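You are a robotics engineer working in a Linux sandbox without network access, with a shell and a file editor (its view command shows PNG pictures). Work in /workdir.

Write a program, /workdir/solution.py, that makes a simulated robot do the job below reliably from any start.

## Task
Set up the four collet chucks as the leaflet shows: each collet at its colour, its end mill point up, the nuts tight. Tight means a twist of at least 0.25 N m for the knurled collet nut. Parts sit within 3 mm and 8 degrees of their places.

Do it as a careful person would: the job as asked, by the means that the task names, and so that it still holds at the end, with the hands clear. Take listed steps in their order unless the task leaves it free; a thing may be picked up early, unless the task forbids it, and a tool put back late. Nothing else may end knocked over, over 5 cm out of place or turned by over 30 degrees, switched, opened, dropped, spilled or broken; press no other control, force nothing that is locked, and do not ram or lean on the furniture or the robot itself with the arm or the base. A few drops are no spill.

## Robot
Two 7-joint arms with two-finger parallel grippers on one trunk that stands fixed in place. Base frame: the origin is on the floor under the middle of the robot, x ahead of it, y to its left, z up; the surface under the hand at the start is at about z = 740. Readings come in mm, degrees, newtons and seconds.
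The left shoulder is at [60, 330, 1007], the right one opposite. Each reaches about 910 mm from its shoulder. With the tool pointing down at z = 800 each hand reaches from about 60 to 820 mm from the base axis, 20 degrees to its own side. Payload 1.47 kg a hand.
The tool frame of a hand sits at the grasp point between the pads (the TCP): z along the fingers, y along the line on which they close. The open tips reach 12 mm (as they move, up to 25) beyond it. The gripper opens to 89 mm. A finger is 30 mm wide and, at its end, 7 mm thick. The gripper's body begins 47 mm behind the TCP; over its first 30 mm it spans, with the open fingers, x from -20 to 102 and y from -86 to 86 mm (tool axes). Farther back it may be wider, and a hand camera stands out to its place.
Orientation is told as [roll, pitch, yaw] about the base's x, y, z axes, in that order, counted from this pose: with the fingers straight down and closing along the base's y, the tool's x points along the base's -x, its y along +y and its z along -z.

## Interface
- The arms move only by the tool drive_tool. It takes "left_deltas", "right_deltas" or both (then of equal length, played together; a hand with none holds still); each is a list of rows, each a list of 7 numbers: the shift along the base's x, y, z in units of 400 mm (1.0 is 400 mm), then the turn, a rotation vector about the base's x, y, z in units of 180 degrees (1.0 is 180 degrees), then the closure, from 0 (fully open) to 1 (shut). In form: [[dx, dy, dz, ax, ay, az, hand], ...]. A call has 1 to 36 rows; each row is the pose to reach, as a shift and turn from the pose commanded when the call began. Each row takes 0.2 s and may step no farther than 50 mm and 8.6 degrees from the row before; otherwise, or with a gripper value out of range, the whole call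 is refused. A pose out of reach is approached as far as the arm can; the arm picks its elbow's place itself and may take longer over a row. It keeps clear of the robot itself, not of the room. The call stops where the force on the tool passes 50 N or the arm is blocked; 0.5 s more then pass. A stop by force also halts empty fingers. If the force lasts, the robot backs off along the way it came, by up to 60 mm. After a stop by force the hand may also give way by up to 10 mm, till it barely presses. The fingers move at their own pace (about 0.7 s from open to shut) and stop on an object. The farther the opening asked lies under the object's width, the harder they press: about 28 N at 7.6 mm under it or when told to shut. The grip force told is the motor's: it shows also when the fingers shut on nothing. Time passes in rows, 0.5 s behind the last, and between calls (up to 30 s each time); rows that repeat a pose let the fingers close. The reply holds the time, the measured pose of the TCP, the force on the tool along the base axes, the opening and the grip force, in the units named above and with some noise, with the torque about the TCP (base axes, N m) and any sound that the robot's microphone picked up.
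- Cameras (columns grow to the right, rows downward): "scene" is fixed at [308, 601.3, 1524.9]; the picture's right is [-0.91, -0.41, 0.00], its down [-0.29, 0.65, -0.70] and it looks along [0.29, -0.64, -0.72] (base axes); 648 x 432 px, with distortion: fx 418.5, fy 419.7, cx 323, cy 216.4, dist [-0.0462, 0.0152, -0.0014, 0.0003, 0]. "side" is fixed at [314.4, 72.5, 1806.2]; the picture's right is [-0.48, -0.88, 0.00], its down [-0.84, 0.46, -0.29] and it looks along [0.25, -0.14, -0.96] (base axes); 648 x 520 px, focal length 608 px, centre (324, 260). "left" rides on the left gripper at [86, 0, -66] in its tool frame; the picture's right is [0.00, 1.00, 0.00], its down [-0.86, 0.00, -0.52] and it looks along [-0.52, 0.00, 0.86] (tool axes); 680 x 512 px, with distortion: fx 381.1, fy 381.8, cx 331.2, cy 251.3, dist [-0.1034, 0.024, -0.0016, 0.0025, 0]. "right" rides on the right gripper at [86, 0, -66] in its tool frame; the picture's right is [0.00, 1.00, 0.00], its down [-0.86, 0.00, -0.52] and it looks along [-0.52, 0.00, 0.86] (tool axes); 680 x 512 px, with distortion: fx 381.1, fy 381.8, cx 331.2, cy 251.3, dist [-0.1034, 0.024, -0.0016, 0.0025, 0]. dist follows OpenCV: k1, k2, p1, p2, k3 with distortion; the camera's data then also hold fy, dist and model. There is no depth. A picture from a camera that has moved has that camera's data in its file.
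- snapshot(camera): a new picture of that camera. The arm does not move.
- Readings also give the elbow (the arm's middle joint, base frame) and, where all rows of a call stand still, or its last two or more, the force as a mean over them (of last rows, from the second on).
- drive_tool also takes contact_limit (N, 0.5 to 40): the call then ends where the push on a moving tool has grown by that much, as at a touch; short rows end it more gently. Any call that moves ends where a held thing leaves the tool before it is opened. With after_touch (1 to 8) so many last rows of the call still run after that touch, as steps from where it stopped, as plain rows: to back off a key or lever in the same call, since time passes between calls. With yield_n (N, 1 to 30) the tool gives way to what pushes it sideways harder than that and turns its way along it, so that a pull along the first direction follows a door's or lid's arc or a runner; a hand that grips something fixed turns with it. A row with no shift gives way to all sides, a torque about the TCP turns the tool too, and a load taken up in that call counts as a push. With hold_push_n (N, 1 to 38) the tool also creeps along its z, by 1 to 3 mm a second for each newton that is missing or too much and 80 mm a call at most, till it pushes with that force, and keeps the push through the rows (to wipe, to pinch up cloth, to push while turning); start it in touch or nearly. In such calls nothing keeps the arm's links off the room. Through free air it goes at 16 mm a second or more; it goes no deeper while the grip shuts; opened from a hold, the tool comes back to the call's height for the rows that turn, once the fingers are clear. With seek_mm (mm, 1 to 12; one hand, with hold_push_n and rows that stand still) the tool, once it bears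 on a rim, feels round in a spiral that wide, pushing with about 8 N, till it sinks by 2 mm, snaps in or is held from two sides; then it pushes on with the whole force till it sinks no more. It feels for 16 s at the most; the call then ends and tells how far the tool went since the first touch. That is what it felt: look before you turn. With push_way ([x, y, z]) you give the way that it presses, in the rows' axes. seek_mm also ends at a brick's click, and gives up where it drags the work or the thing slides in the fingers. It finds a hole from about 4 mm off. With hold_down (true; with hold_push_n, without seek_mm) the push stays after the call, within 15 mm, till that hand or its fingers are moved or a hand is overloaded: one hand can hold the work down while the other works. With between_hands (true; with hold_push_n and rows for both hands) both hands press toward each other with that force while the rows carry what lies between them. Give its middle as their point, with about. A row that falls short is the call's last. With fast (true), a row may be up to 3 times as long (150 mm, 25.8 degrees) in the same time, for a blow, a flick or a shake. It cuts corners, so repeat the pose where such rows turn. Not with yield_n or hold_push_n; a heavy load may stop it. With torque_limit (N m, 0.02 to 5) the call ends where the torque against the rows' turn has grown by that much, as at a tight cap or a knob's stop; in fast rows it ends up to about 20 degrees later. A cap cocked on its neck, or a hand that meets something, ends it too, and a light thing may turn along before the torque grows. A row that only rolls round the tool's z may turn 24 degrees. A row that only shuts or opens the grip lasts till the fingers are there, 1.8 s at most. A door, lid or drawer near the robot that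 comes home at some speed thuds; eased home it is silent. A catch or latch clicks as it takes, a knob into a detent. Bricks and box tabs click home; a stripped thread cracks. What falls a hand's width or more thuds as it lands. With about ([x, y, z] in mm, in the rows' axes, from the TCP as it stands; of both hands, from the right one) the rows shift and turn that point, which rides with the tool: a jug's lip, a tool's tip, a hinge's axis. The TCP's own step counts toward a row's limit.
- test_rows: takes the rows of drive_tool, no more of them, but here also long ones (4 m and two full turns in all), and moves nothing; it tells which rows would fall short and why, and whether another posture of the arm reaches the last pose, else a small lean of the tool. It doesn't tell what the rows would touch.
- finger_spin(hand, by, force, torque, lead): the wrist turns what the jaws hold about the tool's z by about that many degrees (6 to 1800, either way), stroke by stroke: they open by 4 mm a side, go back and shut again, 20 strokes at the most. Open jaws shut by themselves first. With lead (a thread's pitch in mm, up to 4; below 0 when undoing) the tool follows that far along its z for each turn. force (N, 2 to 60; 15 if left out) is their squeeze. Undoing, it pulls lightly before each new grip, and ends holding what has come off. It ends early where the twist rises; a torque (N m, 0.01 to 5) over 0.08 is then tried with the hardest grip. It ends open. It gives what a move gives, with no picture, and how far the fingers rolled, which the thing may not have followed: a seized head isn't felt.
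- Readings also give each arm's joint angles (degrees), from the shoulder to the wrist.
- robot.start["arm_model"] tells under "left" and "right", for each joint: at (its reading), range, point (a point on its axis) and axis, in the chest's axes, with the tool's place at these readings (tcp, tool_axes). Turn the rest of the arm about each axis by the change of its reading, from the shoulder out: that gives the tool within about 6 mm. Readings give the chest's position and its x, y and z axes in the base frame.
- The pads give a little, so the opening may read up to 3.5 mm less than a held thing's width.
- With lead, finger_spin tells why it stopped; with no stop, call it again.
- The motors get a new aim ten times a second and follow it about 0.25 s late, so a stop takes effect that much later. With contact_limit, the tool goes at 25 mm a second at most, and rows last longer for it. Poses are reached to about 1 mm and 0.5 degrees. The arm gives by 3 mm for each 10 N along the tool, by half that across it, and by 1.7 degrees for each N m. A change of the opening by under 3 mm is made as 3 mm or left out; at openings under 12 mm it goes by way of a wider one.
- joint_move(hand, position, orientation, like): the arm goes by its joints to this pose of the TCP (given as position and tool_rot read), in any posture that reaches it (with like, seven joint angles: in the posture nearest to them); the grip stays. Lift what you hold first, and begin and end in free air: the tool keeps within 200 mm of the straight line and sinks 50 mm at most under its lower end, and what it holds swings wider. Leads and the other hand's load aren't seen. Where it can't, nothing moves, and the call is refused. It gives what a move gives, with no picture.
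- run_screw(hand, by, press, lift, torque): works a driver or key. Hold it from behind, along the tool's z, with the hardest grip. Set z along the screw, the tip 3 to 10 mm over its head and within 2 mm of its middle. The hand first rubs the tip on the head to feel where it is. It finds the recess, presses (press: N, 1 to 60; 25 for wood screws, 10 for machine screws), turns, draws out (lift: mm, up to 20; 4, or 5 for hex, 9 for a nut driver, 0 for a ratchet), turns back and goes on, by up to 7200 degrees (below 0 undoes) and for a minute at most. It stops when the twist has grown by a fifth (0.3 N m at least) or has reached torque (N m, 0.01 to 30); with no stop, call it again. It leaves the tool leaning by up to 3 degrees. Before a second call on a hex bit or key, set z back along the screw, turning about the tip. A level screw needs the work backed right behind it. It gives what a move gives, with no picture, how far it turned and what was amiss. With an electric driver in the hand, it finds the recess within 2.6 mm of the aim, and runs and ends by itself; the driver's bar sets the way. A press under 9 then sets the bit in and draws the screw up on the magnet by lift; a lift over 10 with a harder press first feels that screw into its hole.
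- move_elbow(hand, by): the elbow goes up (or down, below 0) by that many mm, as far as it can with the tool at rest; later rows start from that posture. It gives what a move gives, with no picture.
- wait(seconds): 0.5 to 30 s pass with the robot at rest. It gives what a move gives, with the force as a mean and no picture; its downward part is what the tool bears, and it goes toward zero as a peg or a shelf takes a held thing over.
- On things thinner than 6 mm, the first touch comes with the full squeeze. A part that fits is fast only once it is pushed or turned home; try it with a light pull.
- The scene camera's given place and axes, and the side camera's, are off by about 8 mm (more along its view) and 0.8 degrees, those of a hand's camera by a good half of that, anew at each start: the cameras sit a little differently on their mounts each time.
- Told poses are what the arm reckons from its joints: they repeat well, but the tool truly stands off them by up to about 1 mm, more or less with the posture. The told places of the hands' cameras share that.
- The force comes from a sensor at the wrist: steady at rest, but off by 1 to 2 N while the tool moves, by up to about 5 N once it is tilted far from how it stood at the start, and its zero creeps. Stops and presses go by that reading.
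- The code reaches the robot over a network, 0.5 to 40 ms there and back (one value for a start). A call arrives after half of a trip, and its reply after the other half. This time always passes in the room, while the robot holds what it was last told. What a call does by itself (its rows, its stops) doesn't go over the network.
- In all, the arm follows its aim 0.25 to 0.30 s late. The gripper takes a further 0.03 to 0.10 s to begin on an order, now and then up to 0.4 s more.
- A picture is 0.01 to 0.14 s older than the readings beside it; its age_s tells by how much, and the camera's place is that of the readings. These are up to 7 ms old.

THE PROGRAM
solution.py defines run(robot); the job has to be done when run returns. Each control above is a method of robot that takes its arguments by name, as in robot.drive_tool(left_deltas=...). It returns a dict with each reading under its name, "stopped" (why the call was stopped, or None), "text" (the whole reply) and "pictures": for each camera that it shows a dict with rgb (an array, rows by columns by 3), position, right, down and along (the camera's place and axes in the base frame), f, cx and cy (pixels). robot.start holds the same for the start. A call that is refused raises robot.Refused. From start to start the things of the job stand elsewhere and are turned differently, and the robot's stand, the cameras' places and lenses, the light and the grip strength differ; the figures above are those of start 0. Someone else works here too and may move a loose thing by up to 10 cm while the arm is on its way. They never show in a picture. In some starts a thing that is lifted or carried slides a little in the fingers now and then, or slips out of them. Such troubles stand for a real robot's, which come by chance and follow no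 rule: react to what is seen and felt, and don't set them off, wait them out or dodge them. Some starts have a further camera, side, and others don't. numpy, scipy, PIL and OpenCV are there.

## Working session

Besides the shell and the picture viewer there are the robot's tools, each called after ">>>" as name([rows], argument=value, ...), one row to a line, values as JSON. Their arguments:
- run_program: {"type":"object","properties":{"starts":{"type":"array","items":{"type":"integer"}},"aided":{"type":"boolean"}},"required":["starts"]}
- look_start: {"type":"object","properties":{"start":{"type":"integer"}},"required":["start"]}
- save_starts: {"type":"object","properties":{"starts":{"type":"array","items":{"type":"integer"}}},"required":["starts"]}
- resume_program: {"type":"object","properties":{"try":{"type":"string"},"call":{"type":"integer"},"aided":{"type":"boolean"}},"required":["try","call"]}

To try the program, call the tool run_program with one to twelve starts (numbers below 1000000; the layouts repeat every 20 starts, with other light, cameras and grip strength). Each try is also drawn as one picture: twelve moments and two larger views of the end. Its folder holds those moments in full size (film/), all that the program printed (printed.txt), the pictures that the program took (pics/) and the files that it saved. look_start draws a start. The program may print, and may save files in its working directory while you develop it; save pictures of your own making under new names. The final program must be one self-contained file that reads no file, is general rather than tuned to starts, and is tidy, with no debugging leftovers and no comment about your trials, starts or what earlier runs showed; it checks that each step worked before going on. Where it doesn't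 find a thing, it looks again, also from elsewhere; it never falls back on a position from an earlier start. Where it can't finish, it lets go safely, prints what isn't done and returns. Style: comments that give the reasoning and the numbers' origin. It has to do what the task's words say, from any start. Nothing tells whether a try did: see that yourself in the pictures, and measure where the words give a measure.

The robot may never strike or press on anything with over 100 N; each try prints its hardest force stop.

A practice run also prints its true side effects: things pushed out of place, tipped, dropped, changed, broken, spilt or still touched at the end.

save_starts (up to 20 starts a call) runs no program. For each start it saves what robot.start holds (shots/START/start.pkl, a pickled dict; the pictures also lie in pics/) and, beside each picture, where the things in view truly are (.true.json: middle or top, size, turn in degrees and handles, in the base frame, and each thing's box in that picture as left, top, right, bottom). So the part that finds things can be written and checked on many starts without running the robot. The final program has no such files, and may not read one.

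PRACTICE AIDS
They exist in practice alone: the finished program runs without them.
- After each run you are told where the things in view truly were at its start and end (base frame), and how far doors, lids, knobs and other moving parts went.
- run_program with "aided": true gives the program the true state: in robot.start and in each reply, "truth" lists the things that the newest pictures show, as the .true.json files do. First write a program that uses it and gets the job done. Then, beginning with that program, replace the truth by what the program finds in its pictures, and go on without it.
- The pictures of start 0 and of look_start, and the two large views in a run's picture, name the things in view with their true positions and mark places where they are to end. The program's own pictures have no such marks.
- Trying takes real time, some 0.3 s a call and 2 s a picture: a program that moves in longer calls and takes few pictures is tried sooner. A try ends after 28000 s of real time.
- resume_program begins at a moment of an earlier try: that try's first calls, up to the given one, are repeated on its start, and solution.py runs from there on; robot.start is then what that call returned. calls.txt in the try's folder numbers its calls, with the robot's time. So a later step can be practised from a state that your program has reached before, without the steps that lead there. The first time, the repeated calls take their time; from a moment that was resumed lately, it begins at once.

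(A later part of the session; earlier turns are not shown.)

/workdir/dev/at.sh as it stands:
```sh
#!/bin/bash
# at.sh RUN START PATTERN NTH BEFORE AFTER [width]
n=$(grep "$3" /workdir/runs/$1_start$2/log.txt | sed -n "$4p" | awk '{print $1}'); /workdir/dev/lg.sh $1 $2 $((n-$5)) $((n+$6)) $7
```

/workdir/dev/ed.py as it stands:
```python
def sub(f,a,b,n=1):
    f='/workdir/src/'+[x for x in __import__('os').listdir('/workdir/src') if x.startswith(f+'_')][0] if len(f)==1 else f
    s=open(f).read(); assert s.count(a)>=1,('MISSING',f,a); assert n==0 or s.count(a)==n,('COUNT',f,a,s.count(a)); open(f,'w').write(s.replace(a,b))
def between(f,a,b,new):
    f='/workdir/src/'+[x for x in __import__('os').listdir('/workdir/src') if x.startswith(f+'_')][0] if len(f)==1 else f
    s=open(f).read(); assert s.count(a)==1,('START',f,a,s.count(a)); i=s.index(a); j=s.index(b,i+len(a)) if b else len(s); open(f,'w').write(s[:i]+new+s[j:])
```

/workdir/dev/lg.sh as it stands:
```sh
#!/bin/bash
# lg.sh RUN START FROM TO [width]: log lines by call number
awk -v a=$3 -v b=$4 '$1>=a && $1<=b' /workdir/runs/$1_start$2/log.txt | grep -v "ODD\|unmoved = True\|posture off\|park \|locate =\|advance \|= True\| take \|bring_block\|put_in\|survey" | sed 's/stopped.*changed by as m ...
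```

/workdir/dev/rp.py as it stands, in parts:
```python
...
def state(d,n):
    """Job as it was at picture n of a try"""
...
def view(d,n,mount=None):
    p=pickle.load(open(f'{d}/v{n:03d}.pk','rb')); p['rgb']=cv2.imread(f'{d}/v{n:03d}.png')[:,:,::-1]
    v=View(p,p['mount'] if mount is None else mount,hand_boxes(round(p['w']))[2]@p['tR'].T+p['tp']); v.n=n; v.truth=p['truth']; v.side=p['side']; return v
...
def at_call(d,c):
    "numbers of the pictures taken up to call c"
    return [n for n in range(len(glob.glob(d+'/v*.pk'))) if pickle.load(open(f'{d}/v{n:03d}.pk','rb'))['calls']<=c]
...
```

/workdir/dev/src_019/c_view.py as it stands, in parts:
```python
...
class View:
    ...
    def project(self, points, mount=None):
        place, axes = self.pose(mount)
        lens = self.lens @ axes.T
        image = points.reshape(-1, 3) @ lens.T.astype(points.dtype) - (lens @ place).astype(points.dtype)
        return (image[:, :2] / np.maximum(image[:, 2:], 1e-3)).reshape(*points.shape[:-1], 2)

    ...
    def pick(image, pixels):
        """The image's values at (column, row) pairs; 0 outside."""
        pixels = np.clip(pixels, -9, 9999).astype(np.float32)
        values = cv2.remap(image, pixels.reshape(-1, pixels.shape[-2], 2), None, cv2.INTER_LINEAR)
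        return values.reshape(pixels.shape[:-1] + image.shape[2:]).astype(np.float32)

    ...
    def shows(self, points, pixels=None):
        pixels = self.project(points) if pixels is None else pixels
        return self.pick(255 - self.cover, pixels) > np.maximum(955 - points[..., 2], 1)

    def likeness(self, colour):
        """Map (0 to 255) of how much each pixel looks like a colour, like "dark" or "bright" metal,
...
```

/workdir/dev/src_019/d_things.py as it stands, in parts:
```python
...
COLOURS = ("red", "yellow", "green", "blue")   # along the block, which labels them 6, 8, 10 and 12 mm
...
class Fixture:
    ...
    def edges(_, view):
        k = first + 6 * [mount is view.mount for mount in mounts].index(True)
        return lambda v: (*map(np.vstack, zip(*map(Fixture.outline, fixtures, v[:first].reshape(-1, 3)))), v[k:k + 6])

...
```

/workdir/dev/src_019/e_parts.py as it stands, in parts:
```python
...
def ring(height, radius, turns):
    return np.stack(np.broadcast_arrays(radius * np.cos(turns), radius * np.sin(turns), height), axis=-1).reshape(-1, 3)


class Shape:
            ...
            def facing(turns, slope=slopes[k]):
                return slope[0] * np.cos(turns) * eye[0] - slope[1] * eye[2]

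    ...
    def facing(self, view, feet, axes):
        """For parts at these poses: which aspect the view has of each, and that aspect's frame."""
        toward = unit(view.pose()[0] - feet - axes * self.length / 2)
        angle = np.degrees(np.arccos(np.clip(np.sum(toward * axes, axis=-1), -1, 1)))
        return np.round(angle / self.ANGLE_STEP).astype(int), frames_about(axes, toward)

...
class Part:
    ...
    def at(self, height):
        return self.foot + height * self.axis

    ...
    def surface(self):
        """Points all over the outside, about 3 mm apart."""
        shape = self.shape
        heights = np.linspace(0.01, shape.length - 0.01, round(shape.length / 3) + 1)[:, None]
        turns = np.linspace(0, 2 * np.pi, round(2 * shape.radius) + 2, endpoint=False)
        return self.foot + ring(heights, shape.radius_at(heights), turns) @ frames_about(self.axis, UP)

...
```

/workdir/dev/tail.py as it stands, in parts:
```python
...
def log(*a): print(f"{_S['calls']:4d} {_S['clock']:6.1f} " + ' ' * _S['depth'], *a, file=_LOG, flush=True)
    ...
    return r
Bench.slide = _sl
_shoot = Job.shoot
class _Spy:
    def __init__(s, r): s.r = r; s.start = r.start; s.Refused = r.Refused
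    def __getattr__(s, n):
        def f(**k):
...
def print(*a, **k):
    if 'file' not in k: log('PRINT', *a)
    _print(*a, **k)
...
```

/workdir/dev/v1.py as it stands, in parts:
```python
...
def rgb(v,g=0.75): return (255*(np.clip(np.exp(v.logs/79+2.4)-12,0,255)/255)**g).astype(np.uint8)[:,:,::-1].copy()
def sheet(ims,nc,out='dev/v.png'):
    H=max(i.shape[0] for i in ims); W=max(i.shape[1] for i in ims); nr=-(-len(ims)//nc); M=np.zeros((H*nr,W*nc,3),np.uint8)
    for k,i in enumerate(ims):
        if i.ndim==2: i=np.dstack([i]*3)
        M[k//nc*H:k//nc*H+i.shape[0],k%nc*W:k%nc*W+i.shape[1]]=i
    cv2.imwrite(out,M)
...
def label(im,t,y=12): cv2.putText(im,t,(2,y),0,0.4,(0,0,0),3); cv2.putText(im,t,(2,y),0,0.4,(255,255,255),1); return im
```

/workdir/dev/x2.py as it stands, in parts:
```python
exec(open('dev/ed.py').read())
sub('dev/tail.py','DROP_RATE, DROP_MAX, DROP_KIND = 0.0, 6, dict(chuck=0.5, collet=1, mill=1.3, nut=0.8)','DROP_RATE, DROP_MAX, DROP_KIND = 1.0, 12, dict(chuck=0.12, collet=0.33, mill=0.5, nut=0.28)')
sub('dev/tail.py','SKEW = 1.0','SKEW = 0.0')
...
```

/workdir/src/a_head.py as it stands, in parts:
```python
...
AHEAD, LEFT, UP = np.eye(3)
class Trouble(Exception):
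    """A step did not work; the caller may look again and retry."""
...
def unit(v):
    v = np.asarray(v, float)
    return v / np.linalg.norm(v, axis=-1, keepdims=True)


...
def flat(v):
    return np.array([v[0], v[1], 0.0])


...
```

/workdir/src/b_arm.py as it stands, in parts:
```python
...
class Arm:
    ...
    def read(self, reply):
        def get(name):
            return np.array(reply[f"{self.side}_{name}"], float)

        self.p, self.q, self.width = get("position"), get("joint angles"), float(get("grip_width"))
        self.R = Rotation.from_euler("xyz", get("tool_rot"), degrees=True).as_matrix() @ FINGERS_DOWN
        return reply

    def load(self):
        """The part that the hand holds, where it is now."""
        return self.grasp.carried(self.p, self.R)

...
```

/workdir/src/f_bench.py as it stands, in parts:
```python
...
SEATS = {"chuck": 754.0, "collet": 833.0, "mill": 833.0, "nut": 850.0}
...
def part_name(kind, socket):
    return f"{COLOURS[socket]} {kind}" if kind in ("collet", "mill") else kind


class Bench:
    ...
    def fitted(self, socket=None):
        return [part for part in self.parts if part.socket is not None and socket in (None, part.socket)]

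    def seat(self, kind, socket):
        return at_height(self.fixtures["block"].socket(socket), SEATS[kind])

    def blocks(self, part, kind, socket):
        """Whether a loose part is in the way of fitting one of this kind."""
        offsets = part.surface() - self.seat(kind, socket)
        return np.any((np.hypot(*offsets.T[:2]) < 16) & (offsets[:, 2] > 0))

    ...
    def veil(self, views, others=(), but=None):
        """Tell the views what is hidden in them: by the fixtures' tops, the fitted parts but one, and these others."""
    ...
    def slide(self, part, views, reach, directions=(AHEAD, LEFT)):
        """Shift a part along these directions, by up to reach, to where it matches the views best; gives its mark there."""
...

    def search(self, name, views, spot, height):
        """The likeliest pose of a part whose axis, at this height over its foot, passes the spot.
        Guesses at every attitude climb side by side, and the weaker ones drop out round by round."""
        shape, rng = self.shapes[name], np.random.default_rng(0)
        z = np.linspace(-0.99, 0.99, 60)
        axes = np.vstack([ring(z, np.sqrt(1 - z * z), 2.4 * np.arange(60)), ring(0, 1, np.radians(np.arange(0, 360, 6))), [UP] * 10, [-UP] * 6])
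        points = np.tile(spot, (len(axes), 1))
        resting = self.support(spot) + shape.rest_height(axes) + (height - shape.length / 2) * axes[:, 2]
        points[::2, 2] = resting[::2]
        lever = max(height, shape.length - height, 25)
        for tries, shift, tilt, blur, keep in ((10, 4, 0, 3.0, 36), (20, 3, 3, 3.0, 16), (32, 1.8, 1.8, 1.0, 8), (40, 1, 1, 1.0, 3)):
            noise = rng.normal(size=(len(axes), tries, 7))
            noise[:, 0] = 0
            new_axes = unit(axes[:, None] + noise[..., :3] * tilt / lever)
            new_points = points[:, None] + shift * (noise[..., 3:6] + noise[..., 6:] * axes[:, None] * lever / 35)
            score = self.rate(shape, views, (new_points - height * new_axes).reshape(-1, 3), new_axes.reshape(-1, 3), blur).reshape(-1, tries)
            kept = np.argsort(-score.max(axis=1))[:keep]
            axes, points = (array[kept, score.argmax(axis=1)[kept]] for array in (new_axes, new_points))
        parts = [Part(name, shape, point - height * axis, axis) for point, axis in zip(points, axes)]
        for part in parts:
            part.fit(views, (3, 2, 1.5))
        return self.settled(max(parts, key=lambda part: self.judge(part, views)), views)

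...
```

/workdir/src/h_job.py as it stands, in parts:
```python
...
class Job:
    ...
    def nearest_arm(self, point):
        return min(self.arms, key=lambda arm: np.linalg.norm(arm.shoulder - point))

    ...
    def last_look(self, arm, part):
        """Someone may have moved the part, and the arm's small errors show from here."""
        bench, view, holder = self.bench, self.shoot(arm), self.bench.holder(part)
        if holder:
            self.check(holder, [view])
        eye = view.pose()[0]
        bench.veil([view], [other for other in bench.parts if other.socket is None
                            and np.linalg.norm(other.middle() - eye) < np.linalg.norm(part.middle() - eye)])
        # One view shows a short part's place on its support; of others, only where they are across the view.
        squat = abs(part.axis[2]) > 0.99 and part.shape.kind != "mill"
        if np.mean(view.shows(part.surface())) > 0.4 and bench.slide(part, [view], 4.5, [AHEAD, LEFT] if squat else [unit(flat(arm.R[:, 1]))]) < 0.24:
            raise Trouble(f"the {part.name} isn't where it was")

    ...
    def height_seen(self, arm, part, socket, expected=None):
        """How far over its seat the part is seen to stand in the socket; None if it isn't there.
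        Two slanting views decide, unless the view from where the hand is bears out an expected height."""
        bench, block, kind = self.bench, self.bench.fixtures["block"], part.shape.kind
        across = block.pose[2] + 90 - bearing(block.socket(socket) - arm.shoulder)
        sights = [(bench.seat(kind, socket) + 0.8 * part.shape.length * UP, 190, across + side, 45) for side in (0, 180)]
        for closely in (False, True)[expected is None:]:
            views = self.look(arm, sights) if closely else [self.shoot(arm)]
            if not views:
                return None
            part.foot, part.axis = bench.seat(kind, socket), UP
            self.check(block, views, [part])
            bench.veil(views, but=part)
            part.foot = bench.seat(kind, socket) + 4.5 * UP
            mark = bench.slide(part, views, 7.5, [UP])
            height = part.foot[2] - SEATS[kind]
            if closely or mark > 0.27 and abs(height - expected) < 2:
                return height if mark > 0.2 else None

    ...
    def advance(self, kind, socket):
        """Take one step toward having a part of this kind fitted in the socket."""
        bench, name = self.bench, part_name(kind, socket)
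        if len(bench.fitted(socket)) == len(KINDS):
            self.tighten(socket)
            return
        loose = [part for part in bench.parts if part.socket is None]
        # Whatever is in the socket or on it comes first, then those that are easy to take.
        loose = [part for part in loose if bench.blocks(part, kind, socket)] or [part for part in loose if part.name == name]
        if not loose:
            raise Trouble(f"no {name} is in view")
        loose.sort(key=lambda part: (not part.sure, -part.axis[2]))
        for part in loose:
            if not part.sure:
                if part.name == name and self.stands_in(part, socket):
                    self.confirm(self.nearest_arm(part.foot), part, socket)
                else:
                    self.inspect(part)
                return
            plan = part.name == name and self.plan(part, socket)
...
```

```bash
cd /workdir; rm -rf runs/025_*/pics; dev/at.sh 025 169 "PRINT" 1 75 130 210
```

```text
296 close_on w5.9 off[0.2 -0.5 -0.7] 
300 lower right 0 [c4.7 [692.3 136.5 899.2] z[4 2 -9] q[38 47 0 62 -8 42 16]] 4
303 drive_tool {'contact_limit': 3.0} [692.5, 136.3, 931.5] F [-0.6, 0.7, -0.6] M [-0.06, -0.05, -0.03] w 5.9 touch
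304 drive_tool {'hold_push_n': 5, 'seek_mm': 4} [692.5, 135.8, 899.1] F [-0.7, 0.7, -0.3] M [-0.06, -0.11, -0.05] w 5.9 stopped in row 3 (right hand): it sank and bears again, or is held from two sides
306 let_go = <red mill [697.9 138.5 861.4] t0 s0.00> 
306 confirm right <red mill [697.9 138.5 861.4] t0 s0.00> 0 0
307 height_seen = -1.30 mark 0.28 
307 plan <yellow mill [696.5 -127.7 777.5] t0 s0.65!> 1
307 = (right [c0.5 [693.5 -126.2 814.8] z[2 -1 -10] q[21 37 0 86 -15 48 56]] G(yellow mill foot[-14.6 0 67.3] ax[14.8 0 -55.3] o28)) cpu2.0
310 lastlook 0.38 [0.1 0.1 0 ] 
313 close_on w7.9 off[0 0.7 -0 ] 
316 lower right 1 [c0.3 [631.3 106.6 901.8] z[2 1 -10] q[38 41 0 65 -4 59 14]] 4
319 drive_tool {'contact_limit': 3.0} [631.7, 106.7, 901.8] F [-0.6, 0.0, 0.1] M [-0.02, -0.11, -0.01] w 7.9 touch
321 let_go = <yellow mill [634.9 108.3 864.5] t0 s0.00> 
321 confirm right <yellow mill [634.9 108.3 864.5] t0 s0.00> 1 0
322 height_seen = -1.78 mark 0.34 
322 plan <green mill [696.3 -331.5 782 ] t0 s0.78!> 2
322 = (right [c2.1 [696.3 -331.5 820.9] z[0 0 -10] q[21 41 -30 79 21 65 -15]] G(green mill foot[0 0 74.9] ax[0 0 -57.3] o30)) 
325 lastlook 0.47 [0 -0.2 0 ] 
328 close_on w9.9 off[0.2 -0.1 -0.8] 
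332 lower right 2 [c0.6 [571.5 77.6 907.1] z[0 0 -10] q[39 39 0 63 0 78 -3]] 4
335 drive_tool {'contact_limit': 3.0} [571.3, 78.2, 941.0] F [-0.7, 0.1, -0.4] M [-0.05, -0.11, 0.01] w 9.9 touch
336 drive_tool {'hold_push_n': 5, 'seek_mm': 4} [571.9, 76.3, 907.0] F [-0.5, 0.1, -0.5] M [0.01, -0.11, 0.0] w 9.9 stopped in row 3 (right hand): it sank and bears again, or is held from two sides
338 let_go = <green mill [571.8 76.3 868.9] t0 s0.00> 
338 confirm right <green mill [571.8 76.3 868.9] t0 s0.00> 2 0
344 height_seen = -0.00 mark 0.60 
344 plan <blue mill [696.4 -195.8 787.5] t0 s0.55!> 3
344 = (right [c0.5 [696.4 -195.8 831.9] z[0 0 -10] q[12 40 0 74 0 66 53]] G(blue mill foot[0 0 85.9] ax[0 0 -57.3] o32)) 
347 lastlook 0.45 [0.5 0.5 0 ] 
350 close_on w11.9 off[0.2 -0.2 -0.2] 
353 lower right 3 [c0.4 [508.7 45.8 918.7] z[0 0 -10] q[40 22 0 87 0 71 74]] 4
356 drive_tool {'contact_limit': 3.0} [509.3, 45.9, 918.5] F [-0.8, 0.3, -0.2] M [-0.01, -0.09, 0.01] w 11.9 touch
358 let_go = <blue mill [509.1 46 874.3] t0 s0.00> 
358 confirm right <blue mill [509.1 46 874.3] t0 s0.00> 3 0
364 height_seen = 4.14 mark 0.34 
364 plan <blue mill [508.6 46.1 878.6] t0 s0.00!> 3
364 = (left [c0.3 [508.6 46.1 923.1] z[0 0 -10] q[32 11 0 102 0 67 -54]] G(blue mill foot[0 0 85.9] ax[0 0 -57.3] o32)) cpu1.2
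370 lastlook 0.20 [1.4 0.1 0 ] 
370 PRINT mill for the blue socket: the blue mill isn't where it was; looking again
417 take_stock <nut [492.5 -333 751 ] t0 s0.83> <blue mill [662.5 127.4 840.4] t178 s0.40> | weakest 0.75 missing {} cpu12.2
417 inspect <blue mill [662.5 127.4 840.4] t178 s0.40>
426 take_stock <nut [492.5 -333 751 ] t0 s0.83> <blue mill [604.1 60.1 808 ] t90 s0.43> | weakest 0.75 missing {} cpu3.4
426 plan <blue mill [604.1 60.1 808 ] t90 s0.43!> 3
426 plan <blue mill [604.1 60.1 808 ] t90 s0.43!> None
426 = (left [c12.4 [606.9 51.6 818.5] z[-1 3 -10] q[31 46 0 64 -12 83 -37]] G(blue mill foot[-5.3 41.5 12.8] ax[-0 -57.3 0 ] o89.0)) cpu65.6
429 lastlook 0.06 [4.2 1.4 0 ] 
429 PRINT mill for the blue socket: the blue mill isn't where it was; looking again
474 take_stock <nut [492.5 -332.9 751 ] t0 s0.82> <blue mill [720 158.8 804 ] t89 s0.51> | weakest 0.78 missing {} cpu11.4
474 inspect <blue mill [720 158.8 804 ] t89 s0.51>
486 take_stock <nut [492.5 -332.9 751 ] t0 s0.82> <blue mill [720.8 158.1 803.8] t92 s0.53> | weakest 0.78 missing {} cpu3.3
486 plan <blue mill [720.8 158.1 803.8] t92 s0.53!> 3
486 plan <blue mill [720.8 158.1 803.8] t92 s0.53!> None
486 = (left [c8.9 [703.5 194.1 826.5] z[1 -2 -10] q[9 36 0 84 13 53 117]] G(blue mill foot[6.2 -0 20.3] ax[-55.3 0 14.8] o32)) cpu34.6
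489 lastlook 0.51 [0.7 0.3 0 ] 
494 PRINT mill for the blue socket: the left hand found 0.0 mm in place of 12.0; looking again
```

```bash
cd /workdir && cat dev/rp.py; grep -h "height_seen" runs/025_*/log.txt | awk '{print $5, $7}' | head -3; python3 - <<'EOF'
import re,glob,collections
D=collections.defaultdict(list)
for f in sorted(glob.glob('runs/02[125]_*/log.txt')):
    last=None
    for l in open(f):
        m=re.search(r'^\s*(\d+) .*confirm \w+ <([a-z ]+) \[',l)
        if m: last=(int(m[1]),m[2])
        if ' tighten ' in l: last=(int(l.split()[0]),'tight')
        m=re.search(r'^\s*(\d+) .*height_seen = (\S+) mark (\S+)',l)
        if m: D[last[1],int(m[1])-last[0]>1].append((m[2],m[3]))
for k in sorted(D):
    if 'mill' in k[0]: print(k,len(D[k]),' '.join(f"{a[:4]}/{b[1:]}" for a,b in D[k]))
EOF
```

```text
exec(open('/workdir/dev/v1.py').read())
class Rb: pass
def state(d,n):
    """Job as it was at picture n of a try"""
    r=Rb(); r.start=pickle.load(open(f'{d}/start.pk','rb')); J=Job(r); B=J.bench
    p=pickle.load(open(f'{d}/v{n:03d}.pk','rb'))
    if os.path.exists(f'{d}/bench.pk') and p['fixtures']: B.low,B.high,B.mat,B.leaflet=pickle.load(open(f'{d}/bench.pk','rb'))
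    B.fixtures={k:Fixture(k,v) for k,v in p['fixtures'].items()}
    for name,foot,axis,score,sure,socket in p['parts']:
        q=Part(name,B.shapes[name],foot,axis); q.score,q.sure,q.socket=score,sure,socket; B.parts.append(q)
    a=J.arms[p['side']=='right']; a.p,a.R,a.q,a.width=p['tp'],p['tR'],p['q'],p['w']; a.aim_p,a.aim_R=a.p,a.R; a.mount[:]=p['mount']
    if p['grasp']:
        name,foot,axis,w,o=p['grasp']; a.grasp=Grasp(Part(name,B.shapes[name],foot,axis),foot,axis,w,o)
    return J,B,a,p
def view(d,n,mount=None):
    p=pickle.load(open(f'{d}/v{n:03d}.pk','rb')); p['rgb']=cv2.imread(f'{d}/v{n:03d}.png')[:,:,::-1]
    v=View(p,p['mount'] if mount is None else mount,hand_boxes(round(p['w']))[2]@p['tR'].T+p['tp']); v.n=n; v.truth=p['truth']; v.side=p['side']; return v
def pics(d,ns,nc=4,s=0.5):
    sheet([label(cv2.resize(cv2.imread(f'{d}/v{n:03d}.png'),None,fx=s,fy=s,interpolation=cv2.INTER_AREA),str(n)) for n in ns],nc)
def at_call(d,c):
    "numbers of the pictures taken up to call c"
    return [n for n in range(len(glob.glob(d+'/v*.pk'))) if pickle.load(open(f'{d}/v{n:03d}.pk','rb'))['calls']<=c]
def overlay(d,n,B=None,s=1.0):
    v=view(d,n); B=B or state(d,n)[1]; im=rgb(v)
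    for p in B.parts:
        a,f=p.shape.facing(v,p.foot,p.axis); P=p.foot+p.shape.edges[a][:,:3]@f
        if (p.foot-v.pose()[0])@v.pose()[1][:,2]>20:
            for q in v.project(P): cv2.circle(im,(int(np.clip(q[0],-9,999)),int(np.clip(q[1],-9,999))),1,(0,255,255),-1)
    return label(cv2.resize(im[36:-36,36:-36],None,fx=s,fy=s,interpolation=cv2.INTER_AREA),str(n))
0.74 0.58
-0.37 0.59
0.15 0.50
('blue mill', False) 10 1.29/.37 -0.4/.40 -0.9/.39 -0.4/.36 0.87/.33 -1.6/.37 -0.1/.33 1.91/.34 0.73/.29 1.83/.32
('blue mill', True) 13 2.36/.48 -0.2/.48 2.38/.32 0.88/.38 3.14/.41 -0.0/.51 -0.0/.51 0.19/.58 0.01/.40 0.70/.47 0.59/.48 -0.3/.49 4.14/.34
('green mill', False) 17 -0.7/.55 1.92/.31 0.49/.41 -0.1/.61 -1.2/.31 0.08/.55 1.02/.32 -0.9/.33 -0.6/.36 -1.9/.42 -0.7/.50 0.03/.49 -0.6/.36 -0.9/.34 -0.4/.52 -1.1/.41 1.51/.55
('green mill', True) 4 0.44/.50 -1.6/.48 -1.6/.67 -0.0/.60
('red mill', False) 7 -1.2/.37 -1.9/.29 0.34/.29 -1.4/.37 -1.8/.35 -1.9/.45 -1.3/.28
('red mill', True) 11 -3.9/.43 None/0.08 -1.3/.59 -1.1/.49 -1.3/.48 -2.4/.50 -1.3/.45 -1.1/.45 -1.4/.45 -2.2/.35 -1.2/.47
('yellow mill', False) 12 -0.1/.34 0.08/.47 -0.5/.38 0.50/.42 -0.0/.41 -0.5/.41 -0.2/.43 -0.7/.40 -0.2/.37 -0.2/.28 -0.1/.43 -1.7/.34
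('yellow mill', True) 10 -0.1/.55 0.43/.59 1.59/.49 -0.6/.49 -0.0/.56 0.41/.56 -2.5/.45 -1.1/.47 -1.1/.54 0.93/.44
```

```bash
cd /workdir && export OMP_NUM_THREADS=1 OPENBLAS_NUM_THREADS=1 && cat dev/v1.py && cat > dev/q.py <<'EOF'
exec(open('/workdir/dev/rp.py').read())
d='runs/025_start169'
ns=at_call(d,370)[-5:]
ims=[]
for n in ns:
    J,B,a,p=state(d,n); v=view(d,n); im=rgb(v)
    m=Part('blue mill',B.shapes['blue mill'],B.seat('mill',3),UP)
    c=v.project(m.at(60)[None])[0].astype(int)
    im2=im.copy()
    a,f=m.shape.facing(v,m.foot,m.axis); P=m.foot+m.shape.edges[a][:,:3]@f
    crop=lambda im: cv2.resize(cv2.getRectSubPix(im,(110,150),(float(c[0]),float(c[1]))),None,fx=2.5,fy=2.5,interpolation=cv2.INTER_CUBIC)
    A=crop(im); Bm=A.copy()
    for q in v.project(P): cv2.circle(Bm,tuple(((q-c+[55,75])*2.5).astype(int)),1,(0,255,255),-1)
    ims.append(np.vstack([label(A,str(n)),Bm]))
sheet(ims,5)
EOF
python3 dev/q.py
```

```text
import sys,pickle,glob,time,os
for f in ('a_head','b_arm','c_view','d_things','e_parts','f_bench','g_plan','h_job'):
    if os.path.exists(f'/workdir/src/{f}.py'): exec(compile(open(f'/workdir/src/{f}.py').read(),f,'exec'))
np.set_printoptions(precision=2,suppress=True,linewidth=200)
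def load(f,mount=None):
    p=pickle.load(open(f,'rb'))
    v=View(p,np.zeros(6) if mount is None else mount,hand_boxes(p['w'])[2]@p['tR'].T+p['tp'])
    v.name=f.split('/')[-1][:-4]; v.tp,v.tR,v.w,v.truth=p['tp'],p['tR'],p['w'],p['truth']
    return v
def rgb(v,g=0.75): return (255*(np.clip(np.exp(v.logs/79+2.4)-12,0,255)/255)**g).astype(np.uint8)[:,:,::-1].copy()
def sheet(ims,nc,out='dev/v.png'):
    H=max(i.shape[0] for i in ims); W=max(i.shape[1] for i in ims); nr=-(-len(ims)//nc); M=np.zeros((H*nr,W*nc,3),np.uint8)
    for k,i in enumerate(ims):
        if i.ndim==2: i=np.dstack([i]*3)
        M[k//nc*H:k//nc*H+i.shape[0],k%nc*W:k%nc*W+i.shape[1]]=i
    cv2.imwrite(out,M)
NAMES={'collet chuck':'chuck','knurled collet nut':'nut','six millimetre end mill':'red mill','eight millimetre end mill':'yellow mill','ten millimetre end mill':'green mill','twelve millimetre end mill':'blue mill'}
def nm(t): return NAMES.get(t['name'],t['name'])
def scene(d,tags):
    M=pickle.load(open('dev/cal.pk','rb'))[d]; fx=[Fixture(n,M[n]) for n in('block','tray','rack')]
    V=[load(f,M[f.split('/')[-1].split('_')[0]]) for f in sorted(glob.glob(f'{d}/*_[{tags}][0-9]*.pkl'))]
    for v in V: v.hide_behind([f.corners() for f in fx])
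    return V,fx
def crop(v,p,size=190,draw=True):
    c=p.middle(); dist=np.linalg.norm(v.pose()[0]-c); r=(p.shape.length/2+14)*381/dist*(1.2 if p.shape.kind=='nut' else 1); u=v.project(c); k=size/2/r
    im=cv2.warpAffine(rgb(v),np.array([[k,0,size/2-u[0]*k],[0,k,size/2-u[1]*k]]),(size,size),flags=cv2.INTER_CUBIC)
    if draw:
        a,f=p.shape.facing(v,p.foot,p.axis); P=p.foot+p.shape.edges[a][:,:3]@f
        for q in (v.project(P[v.shows(P)])-u)*k+size/2: cv2.circle(im,(int(round(q[0])),int(round(q[1]))),1,(0,255,255),-1)
    return im
def label(im,t,y=12): cv2.putText(im,t,(2,y),0,0.4,(0,0,0),3); cv2.putText(im,t,(2,y),0,0.4,(255,255,255),1); return im
```

View /workdir/dev/v.png

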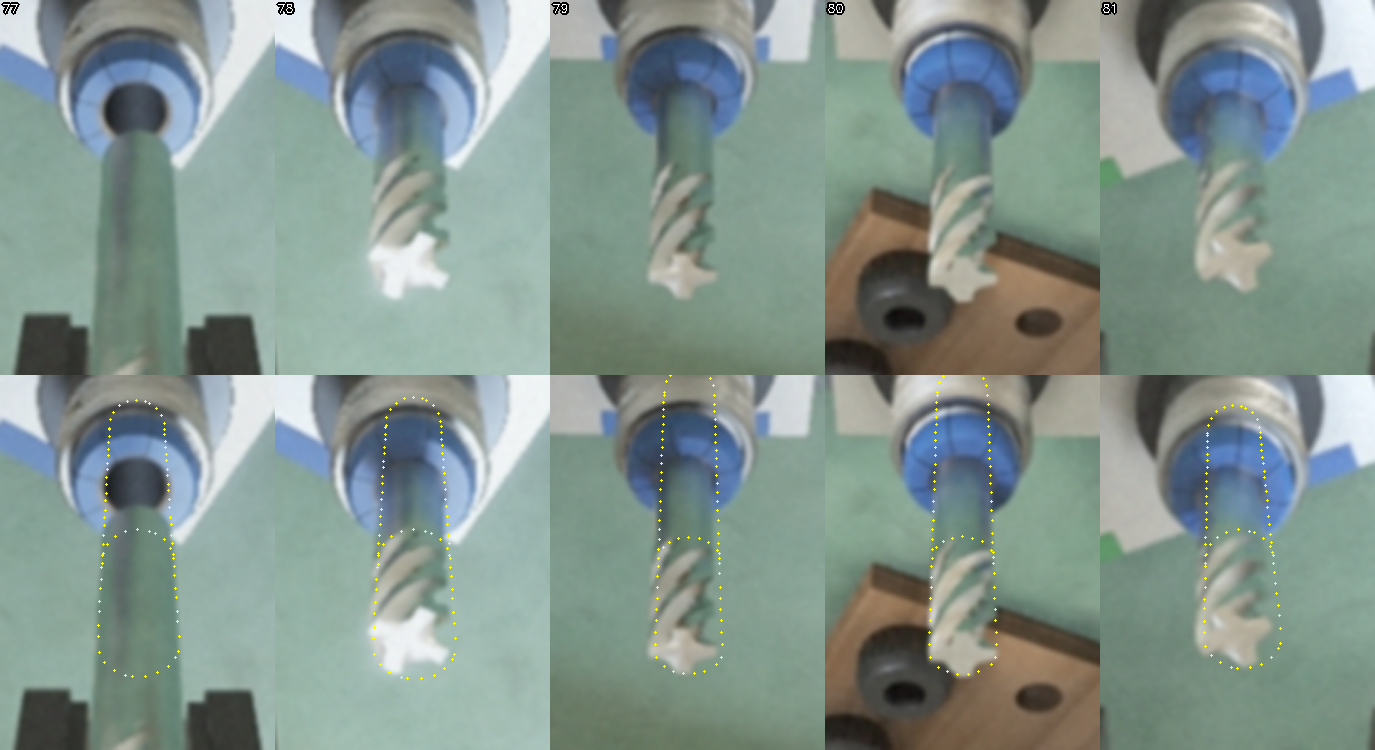

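```bash
cd /workdir && export OMP_NUM_THREADS=1 OPENBLAS_NUM_THREADS=1 && cat > dev/q.py <<'EOF'
exec(open('/workdir/dev/rp.py').read())
import collections
from multiprocessing import Pool
SH=make_shapes()
def make_shapes(): return SH
def one(d):
    out=[]
    for n in range(len(glob.glob(d+'/v*.pk'))):
        p=pickle.load(open(f'{d}/v{n:03d}.pk','rb'))
        if p['grasp'] or 'block' not in p['fixtures'] or not any('collet' in q[0] and q[5] is not None for q in p['parts']): continue
        if d.endswith('169') and p['calls']>364: break
        J,B,a,p=state(d,n); eye=np.array(p['position']); v=None
        for s in range(4):
            top=B.seat('mill',s)+34*UP; dist=np.linalg.norm(eye-top); sl=math.degrees(math.acos((eye-top)[2]/dist)); nf=len(B.fitted(s))
            if dist>240 or sl<20 or nf not in (2,3): continue
            loose=[q for q in B.parts if q.socket is None and B.blocks(q,'mill',s)]
            if any('mill' not in q.name for q in loose): continue
            has=nf==3 or bool(loose)
            v=v or view(d,n); name=COLOURS[s]+' mill'
            own=next((q for q in B.fitted(s) if q.name==name),None); B.veil([v],but=own)
            if not v.shows(np.array([top+3*UP,top+25*UP])).all(): continue
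            m=Part(name,SH[name],B.seat('mill',s)+4.5*UP,UP); mk=B.slide(m,[v],7.5,[UP])
            m=Part(name,SH[name],B.seat('mill',s),UP); mk2=B.slide(m,[v],1.5)
            px=v.project(top+ring(0,SH[name].radius*0.35,np.arange(6.0)))
            dark=v.pick(v.likeness('dark'),px).mean()/255
            lg=v.pick(v.logs,px).mean()/79; rim=np.median(v.pick(v.logs,v.project(top+ring(0,9,np.arange(0,6.3,.3)))).mean(1))/79
            out.append((d,n,s,has,sl,dist,mk,mk2,dark,lg-rim))
    return out
with Pool(2) as P: R=sum(P.map(one,sorted(glob.glob('runs/02[125]_*')),1),[])
pickle.dump(R,open('dev/q.pk','wb'))
for s in range(4):
  for lo,hi in ((20,38),(38,70)):
    for has in (0,1):
        X=np.array([r[6:] for r in R if r[2]==s and r[3]==has and lo<=r[4]<hi])
        if len(X): print(COLOURS[s],lo,has,len(X),*[np.percentile(X[:,k],[0,5,50,95,100]) for k in range(4)])
EOF
time python3 dev/q.py
```

```text
red 20 0 115 [-0.07 -0.05  0.02  0.25  0.29] [-0.07 -0.04  0.12  0.27  0.28] [0.39 0.81 1.   1.   1.  ] [-1.92 -1.85 -1.51 -0.97 -0.17]
red 20 1 64 [-0.05  0.03  0.3   0.43  0.45] [-0.02  0.1   0.33  0.44  0.5 ] [0.   0.01 0.47 1.   1.  ] [-1.85 -1.58 -0.78  0.14  0.25]
red 38 0 48 [-0.07 -0.03 -0.01  0.05  0.11] [-0.13 -0.04 -0.01  0.05  0.07] [0.12 0.29 0.99 1.   1.  ] [-2.09 -1.94 -1.63 -0.09  0.16]
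red 38 1 42 [-0.08 -0.05  0.35  0.45  0.47] [-0.12 -0.06  0.37  0.44  0.48] [0.   0.   0.   0.99 1.  ] [-1.85 -1.66 -0.43 -0.14  0.17]
yellow 20 0 86 [-0.05  0.    0.04  0.11  0.17] [-0.06 -0.01  0.03  0.17  0.22] [0.76 0.93 1.   1.   1.  ] [-2.   -1.93 -1.59 -1.27 -1.25]
yellow 20 1 107 [0.19 0.27 0.38 0.47 0.53] [0.25 0.31 0.4  0.48 0.55] [0.   0.   0.   0.21 0.45] [-0.88 -0.68 -0.23  0.42  0.6 ]
yellow 38 0 52 [-0.04 -0.04  0.01  0.07  0.08] [-0.04 -0.03  0.02  0.08  0.12] [0.43 0.83 0.99 1.   1.  ] [-1.96 -1.91 -1.63 -1.06 -0.59]
yellow 38 1 72 [0.24 0.29 0.43 0.5  0.53] [0.28 0.39 0.44 0.5  0.53] [0.   0.   0.   0.   0.99] [-1.08 -0.75 -0.16 -0.02  0.04]
green 20 0 96 [-0.06 -0.01  0.03  0.19  0.24] [-0.06 -0.01  0.03  0.16  0.24] [0.25 0.65 0.99 1.   1.  ] [-1.68 -1.51 -1.16 -0.86 -0.77]
green 20 1 93 [0.13 0.25 0.4  0.54 0.56] [0.23 0.26 0.45 0.54 0.59] [0.   0.   0.   0.68 0.97] [-0.88 -0.63 -0.08  0.39  0.65]
green 38 0 77 [-0.07 -0.05  0.01  0.11  0.18] [-0.08 -0.06  0.02  0.1   0.18] [0.1  0.12 0.99 1.   1.  ] [-1.86 -1.79 -1.53 -1.06 -0.9 ]
green 38 1 83 [0.1  0.28 0.43 0.55 0.59] [0.26 0.32 0.46 0.55 0.58] [0.   0.   0.   0.11 0.98] [-0.72 -0.47 -0.13  0.05  0.23]
blue 20 0 65 [-0.04 -0.02  0.04  0.14  0.15] [-0.05 -0.    0.05  0.14  0.15] [0.3  0.42 0.92 1.   1.  ] [-1.49 -1.43 -1.09 -0.7  -0.55]
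blue 20 1 81 [0.02 0.17 0.33 0.43 0.48] [0.04 0.18 0.35 0.46 0.48] [0.   0.   0.   0.95 1.  ] [-1.41 -0.56 -0.02  0.1   0.46]
blue 38 0 41 [-0.05 -0.    0.02  0.1   0.17] [-0.07 -0.02  0.02  0.07  0.12] [0.24 0.39 0.96 1.   1.  ] [-1.8  -1.65 -1.44 -1.04 -0.81]
blue 38 1 69 [0.05 0.15 0.32 0.49 0.52] [0.1  0.17 0.33 0.49 0.54] [0.   0.   0.   0.35 0.85] [-0.83 -0.42  0.    0.22  0.38]
real	0m49.735s
user	1m14.467s
sys	0m16.092s
```

```bash
cd /workdir && export OMP_NUM_THREADS=1 OPENBLAS_NUM_THREADS=1 && python3 - <<'EOF'
import pickle,numpy as np
np.set_printoptions(precision=2,suppress=True,linewidth=200)
R=pickle.load(open('dev/q.pk','rb'))
for w in (0,0.15,0.25):
  for lo,hi in ((20,38),(38,70)):
    for has in (0,1):
        X=np.array([r[7]+w*(0.5-r[8]) for r in R if r[3]==has and lo<=r[4]<hi and '021_' not in r[0]])
        print(w,lo,has,len(X),np.percentile(X,[0,1,5,50,95,99,100]))
for r in R:
    m=r[7]+.2*(.5-r[8])
    if '021_' not in r[0] and (r[3] and m<0.2 or not r[3] and m>0.17): print(r[0][5:],r[1],r[2],r[3],np.array(r[4:]))
EOF
grep -h -B3 lastlook runs/025_*/log.txt runs/022_*/log.txt | grep -E " take |lastlook" | awk '/ take /{match($0,/G\([a-z ]+ foot/); n=substr($0,RSTART+2,RLENGTH-7)} /lastlook/{a[n]=a[n]" "$4} END{for(k in a) print k":"a[k]}' | python3 -c "
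import sys,numpy as np
for l in sorted(sys.stdin):
    k,v=l.split(':'); v=sorted(map(float,v.split())); print(k,len(v),v[:6],np.median(v))"
```

```text
0 20 0 286 [-0.06 -0.05 -0.03  0.04  0.19  0.27  0.28]
0 20 1 287 [-0.02  0.05  0.2   0.38  0.52  0.55  0.59]
0 38 0 168 [-0.13 -0.08 -0.05  0.01  0.09  0.12  0.13]
0 38 1 231 [-0.1   0.    0.21  0.43  0.53  0.56  0.58]
0.15 20 0 286 [-0.13 -0.12 -0.1  -0.03  0.12  0.2   0.21]
0.15 20 1 287 [-0.09 -0.    0.18  0.44  0.6   0.62  0.64]
0.15 38 0 168 [-0.19 -0.14 -0.11 -0.05  0.07  0.07  0.09]
0.15 38 1 231 [-0.17 -0.06  0.26  0.5   0.61  0.64  0.66]
0.25 20 0 286 [-0.18 -0.17 -0.15 -0.07  0.1   0.15  0.16]
0.25 20 1 287 [-0.14 -0.05  0.15  0.48  0.65  0.67  0.68]
0.25 38 0 168 [-0.24 -0.19 -0.16 -0.1   0.1   0.11  0.11]
0.25 38 1 231 [-0.22 -0.11  0.29  0.55  0.66  0.68  0.71]
022_start141 117 0 True [ 33.22 168.9    0.02   0.01   1.    -1.45]
022_start141 118 0 True [ 37.18 178.74   0.01  -0.02   1.    -1.85]
022_start141 119 0 True [ 29.33 163.33   0.03   0.08   1.    -1.63]
022_start141 239 0 False [ 25.48 213.02   0.14   0.28   1.    -1.22]
022_start141 255 0 False [ 25.4  212.88   0.29   0.28   1.    -1.2 ]
022_start141 315 0 False [ 25.51 213.08   0.     0.28   1.    -1.21]
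022_start145 328 3 True [ 32.35 177.67   0.06   0.07   1.    -1.3 ]
022_start145 329 3 True [ 35.26 182.97   0.02   0.05   0.92  -1.41]
022_start145 330 3 True [ 26.07 167.32   0.02   0.04   0.73  -0.92]
022_start145 461 2 True [ 33.41 155.49   0.13   0.23   0.8    0.08]
022_start146 465 0 True [ 45.5  176.04   0.01   0.02   1.    -1.69]
022_start146 466 0 True [ 40.02 162.69  -0.01  -0.     0.91  -1.01]
022_start146 481 0 True [ 20.64 205.27   0.07   0.1    1.    -1.07]
022_start146 495 0 True [ 22.34 175.04   0.2    0.18   1.    -1.65]
022_start146 512 0 True [ 56.07 221.42  -0.05  -0.06   1.    -1.85]
022_start146 513 0 True [ 56.28 221.23  -0.08  -0.1    0.99  -1.82]
022_start148 165 0 True [ 33.59 157.62   0.21   0.17   0.79   0.15]
022_start148 208 3 True [ 23.37 163.73   0.17   0.2    0.7    0.46]
022_start149 194 0 True [ 33.24 157.58   0.2    0.23   0.88  -0.32]
022_start150 190 1 False [ 91.66 206.82   0.06   0.07   0.    -0.43]
022_start150 316 0 True [ 32.45 160.1    0.16   0.24   0.77  -0.78]
022_start150 366 2 True [ 32.64 158.18   0.25   0.24   0.72  -0.29]
022_start157 245 0 True [ 32.34 158.6    0.23   0.25   0.89  -0.67]
022_start157 272 3 True [ 65.44 128.25   0.08   0.1    0.09   0.11]
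025_start162 83 0 True [ 32.37 156.06   0.21   0.21   0.94   0.03]
025_start163 80 0 True [ 32.73 158.35   0.19   0.25   0.99   0.02]
025_start163 81 0 True [ 31.49 163.48   0.12   0.18   0.68  -0.1 ]
025_start163 82 0 True [ 44.42 190.56   0.16   0.14   0.94   0.07]
025_start165 98 0 True [ 32.42 158.15   0.26   0.25   0.75   0.06]
025_start166 93 0 True [ 21.76 166.46   0.11   0.1    0.6   -0.13]
025_start166 100 3 True [ 54.93 237.36   0.16   0.2    0.51   0.07]
025_start167 77 0 True [ 22.72 165.87   0.06   0.24   0.72  -0.47]
blue collet 31 [0.5, 0.52, 0.56, 0.58, 0.59, 0.59] 0.71
blue mill 26 [0.06, 0.2, 0.22, 0.26, 0.33, 0.36] 0.42
chuck 91 [0.35, 0.37, 0.37, 0.38, 0.4, 0.41] 0.53
green collet 22 [0.36, 0.41, 0.55, 0.55, 0.55, 0.56] 0.57
green mill 28 [0.47, 0.47, 0.47, 0.48, 0.49, 0.5] 0.54
nut 86 [0.01, 0.41, 0.42, 0.42, 0.43, 0.43] 0.56
red collet 22 [0.46, 0.52, 0.53, 0.54, 0.55, 0.55] 0.6
red mill 23 [0.3, 0.35, 0.36, 0.4, 0.41, 0.43] 0.45
yellow collet 29 [-0.0, 0.43, 0.44, 0.45, 0.45, 0.53] 0.58
yellow mill 28 [0.32, 0.36, 0.37, 0.38, 0.38, 0.4] 0.455
```

```bash
cd /workdir && python3 - <<'EOF'
exec(open('dev/ed.py').read())
sub('f','''    def search(self, name, views, spot, height):''','''    def seating(self, part, socket, views):
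        """Place a part as the views show it in a socket; gives its mark and its height over the seat."""
        seat = self.seat(part.shape.kind, socket)
        self.veil(views, but=part)
        if part.shape.kind != "mill":
            part.foot = seat + 4.5 * UP
            return self.slide(part, views, 7.5, [UP]), part.foot[2] - seat[2]
        # An end mill mirrors the bench, so its edges are too faint to tell its height. But it hides the collet's dark bore.
        bore = seat + ring(self.shapes[part_name("collet", socket)].length, 0.35 * part.shape.radius, np.arange(6.0))
        dark = np.mean([view.pick(view.likeness("dark"), view.project(bore)) for view in views]) / 255
        part.foot = seat
        return self.slide(part, views, 1.5) + 0.2 * (0.5 - dark), 0.0

    def search(self, name, views, spot, height):''')
sub('h','''            bench.veil(views, but=part)
            part.foot = bench.seat(kind, socket) + 4.5 * UP
            mark = bench.slide(part, views, 7.5, [UP])
            height = part.foot[2] - SEATS[kind]
''','''            mark, height = bench.seating(part, socket, views)
''')
sub('h','''        if not loose:
            raise Trouble(f"no {name} is in view")
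''','''        if kind == "mill" and not any(part.sure for part in loose):   # a look over the bench may miss one that stands in its collet
            mill = Part(name, bench.shapes[name], bench.seat(kind, socket), UP)
            if self.height_seen(self.nearest_arm(mill.foot), mill, socket) is not None:
                mill.socket, bench.parts = socket, [part for part in bench.parts if part.name != name] + [mill]
                return
        if not loose:
            raise Trouble(f"no {name} is in view")
''')
sub('h','''        if np.mean(view.shows(part.surface())) > 0.4 and bench.slide(part, [view], 4.5, [AHEAD, LEFT] if squat else [unit(flat(arm.R[:, 1]))]) < 0.24:
''','''        directions = [AHEAD, LEFT] if squat else [unit(flat(arm.R[:, 1]))]
        if np.mean(view.shows(part.surface())) > 0.4 and bench.slide(part, [view], 4.5, directions) < (0.24 if squat else 0.17):
''')
sub('dev/tail.py','''Bench.slide = _sl''','''Bench.slide = _sl
_seating = Bench.seating
def _se(self, *a):
    r = _seating(self, *a); _S['mark'] = r[0]; return r
Bench.seating = _se''')
EOF
dev/at.sh 025 165 "PRINT" 1 12 3 210; grep -h "unmoved" runs/025_*/log.txt | grep -v few | awk '{print $6, $8}' | python3 -c "
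import sys,collections,numpy as np
D=collections.defaultdict(list)
for l in sys.stdin:
    a,b=l.split(); D[a].append(float(b))
for k in D: print(k,len(D[k]),sorted(D[k])[:12],np.median(D[k]))"; grep -h "unmoved = False" runs/02*/log.txt
```

```text
239 let_go = <green collet [599.9 -49 853.7] t0 s0.00> 
239 confirm right <green collet [599.9 -49 853.7] t0 s0.00> 2 0
240 height_seen = -0.99 mark 0.49 
240 inspect <blue collet [636.7 -413.9 763 ] t0 s1.01>
247 take_stock <nut [556.2 -580 751 ] t0 s0.86> <nut [571.1 -278.2 767 ] t0 s0.83> <nut [494.2 -408.1 751 ] t0 s0.83> <nut [571 -346.2 767 ] t0 s0.82> <green mill [696.7 -482 782 ] t0 s0.80> <yellow mill [696.9
247 plan <blue collet [636.8 -414.1 763 ] t0 s0.94!> 3
247 = (right [c0.5 [636.8 -414.1 792.4] z[0 0 -10] q[-8 29 0 99 0 52 3]] G(blue collet foot[0 0 46.4] ax[0 0 -57.3] o45.4)) 
250 unmoved = False tray v63 0.39 d[-0.3 -1.2 -0 ] 
250 PRINT collet for the blue socket: the tray isn't where it was; looking again
rack 30 [0.43, 0.5, 0.55, 0.56, 0.58, 0.58, 0.58, 0.58, 0.59, 0.61, 0.61, 0.61] 0.64
block 458 [0.43, 0.54, 0.54, 0.57, 0.6, 0.61, 0.61, 0.63, 0.63, 0.65, 0.66, 0.66] 0.91
tray 95 [0.39, 0.45, 0.45, 0.48, 0.6, 0.6, 0.63, 0.63, 0.66, 0.67, 0.72, 0.72] 0.85
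  97  150.6    unmoved = False rack v33 0.15 d[2.3 0.5 0. ] 
 250  405.3    unmoved = False tray v63 0.39 d[-0.3 -1.2 -0. ] 
```

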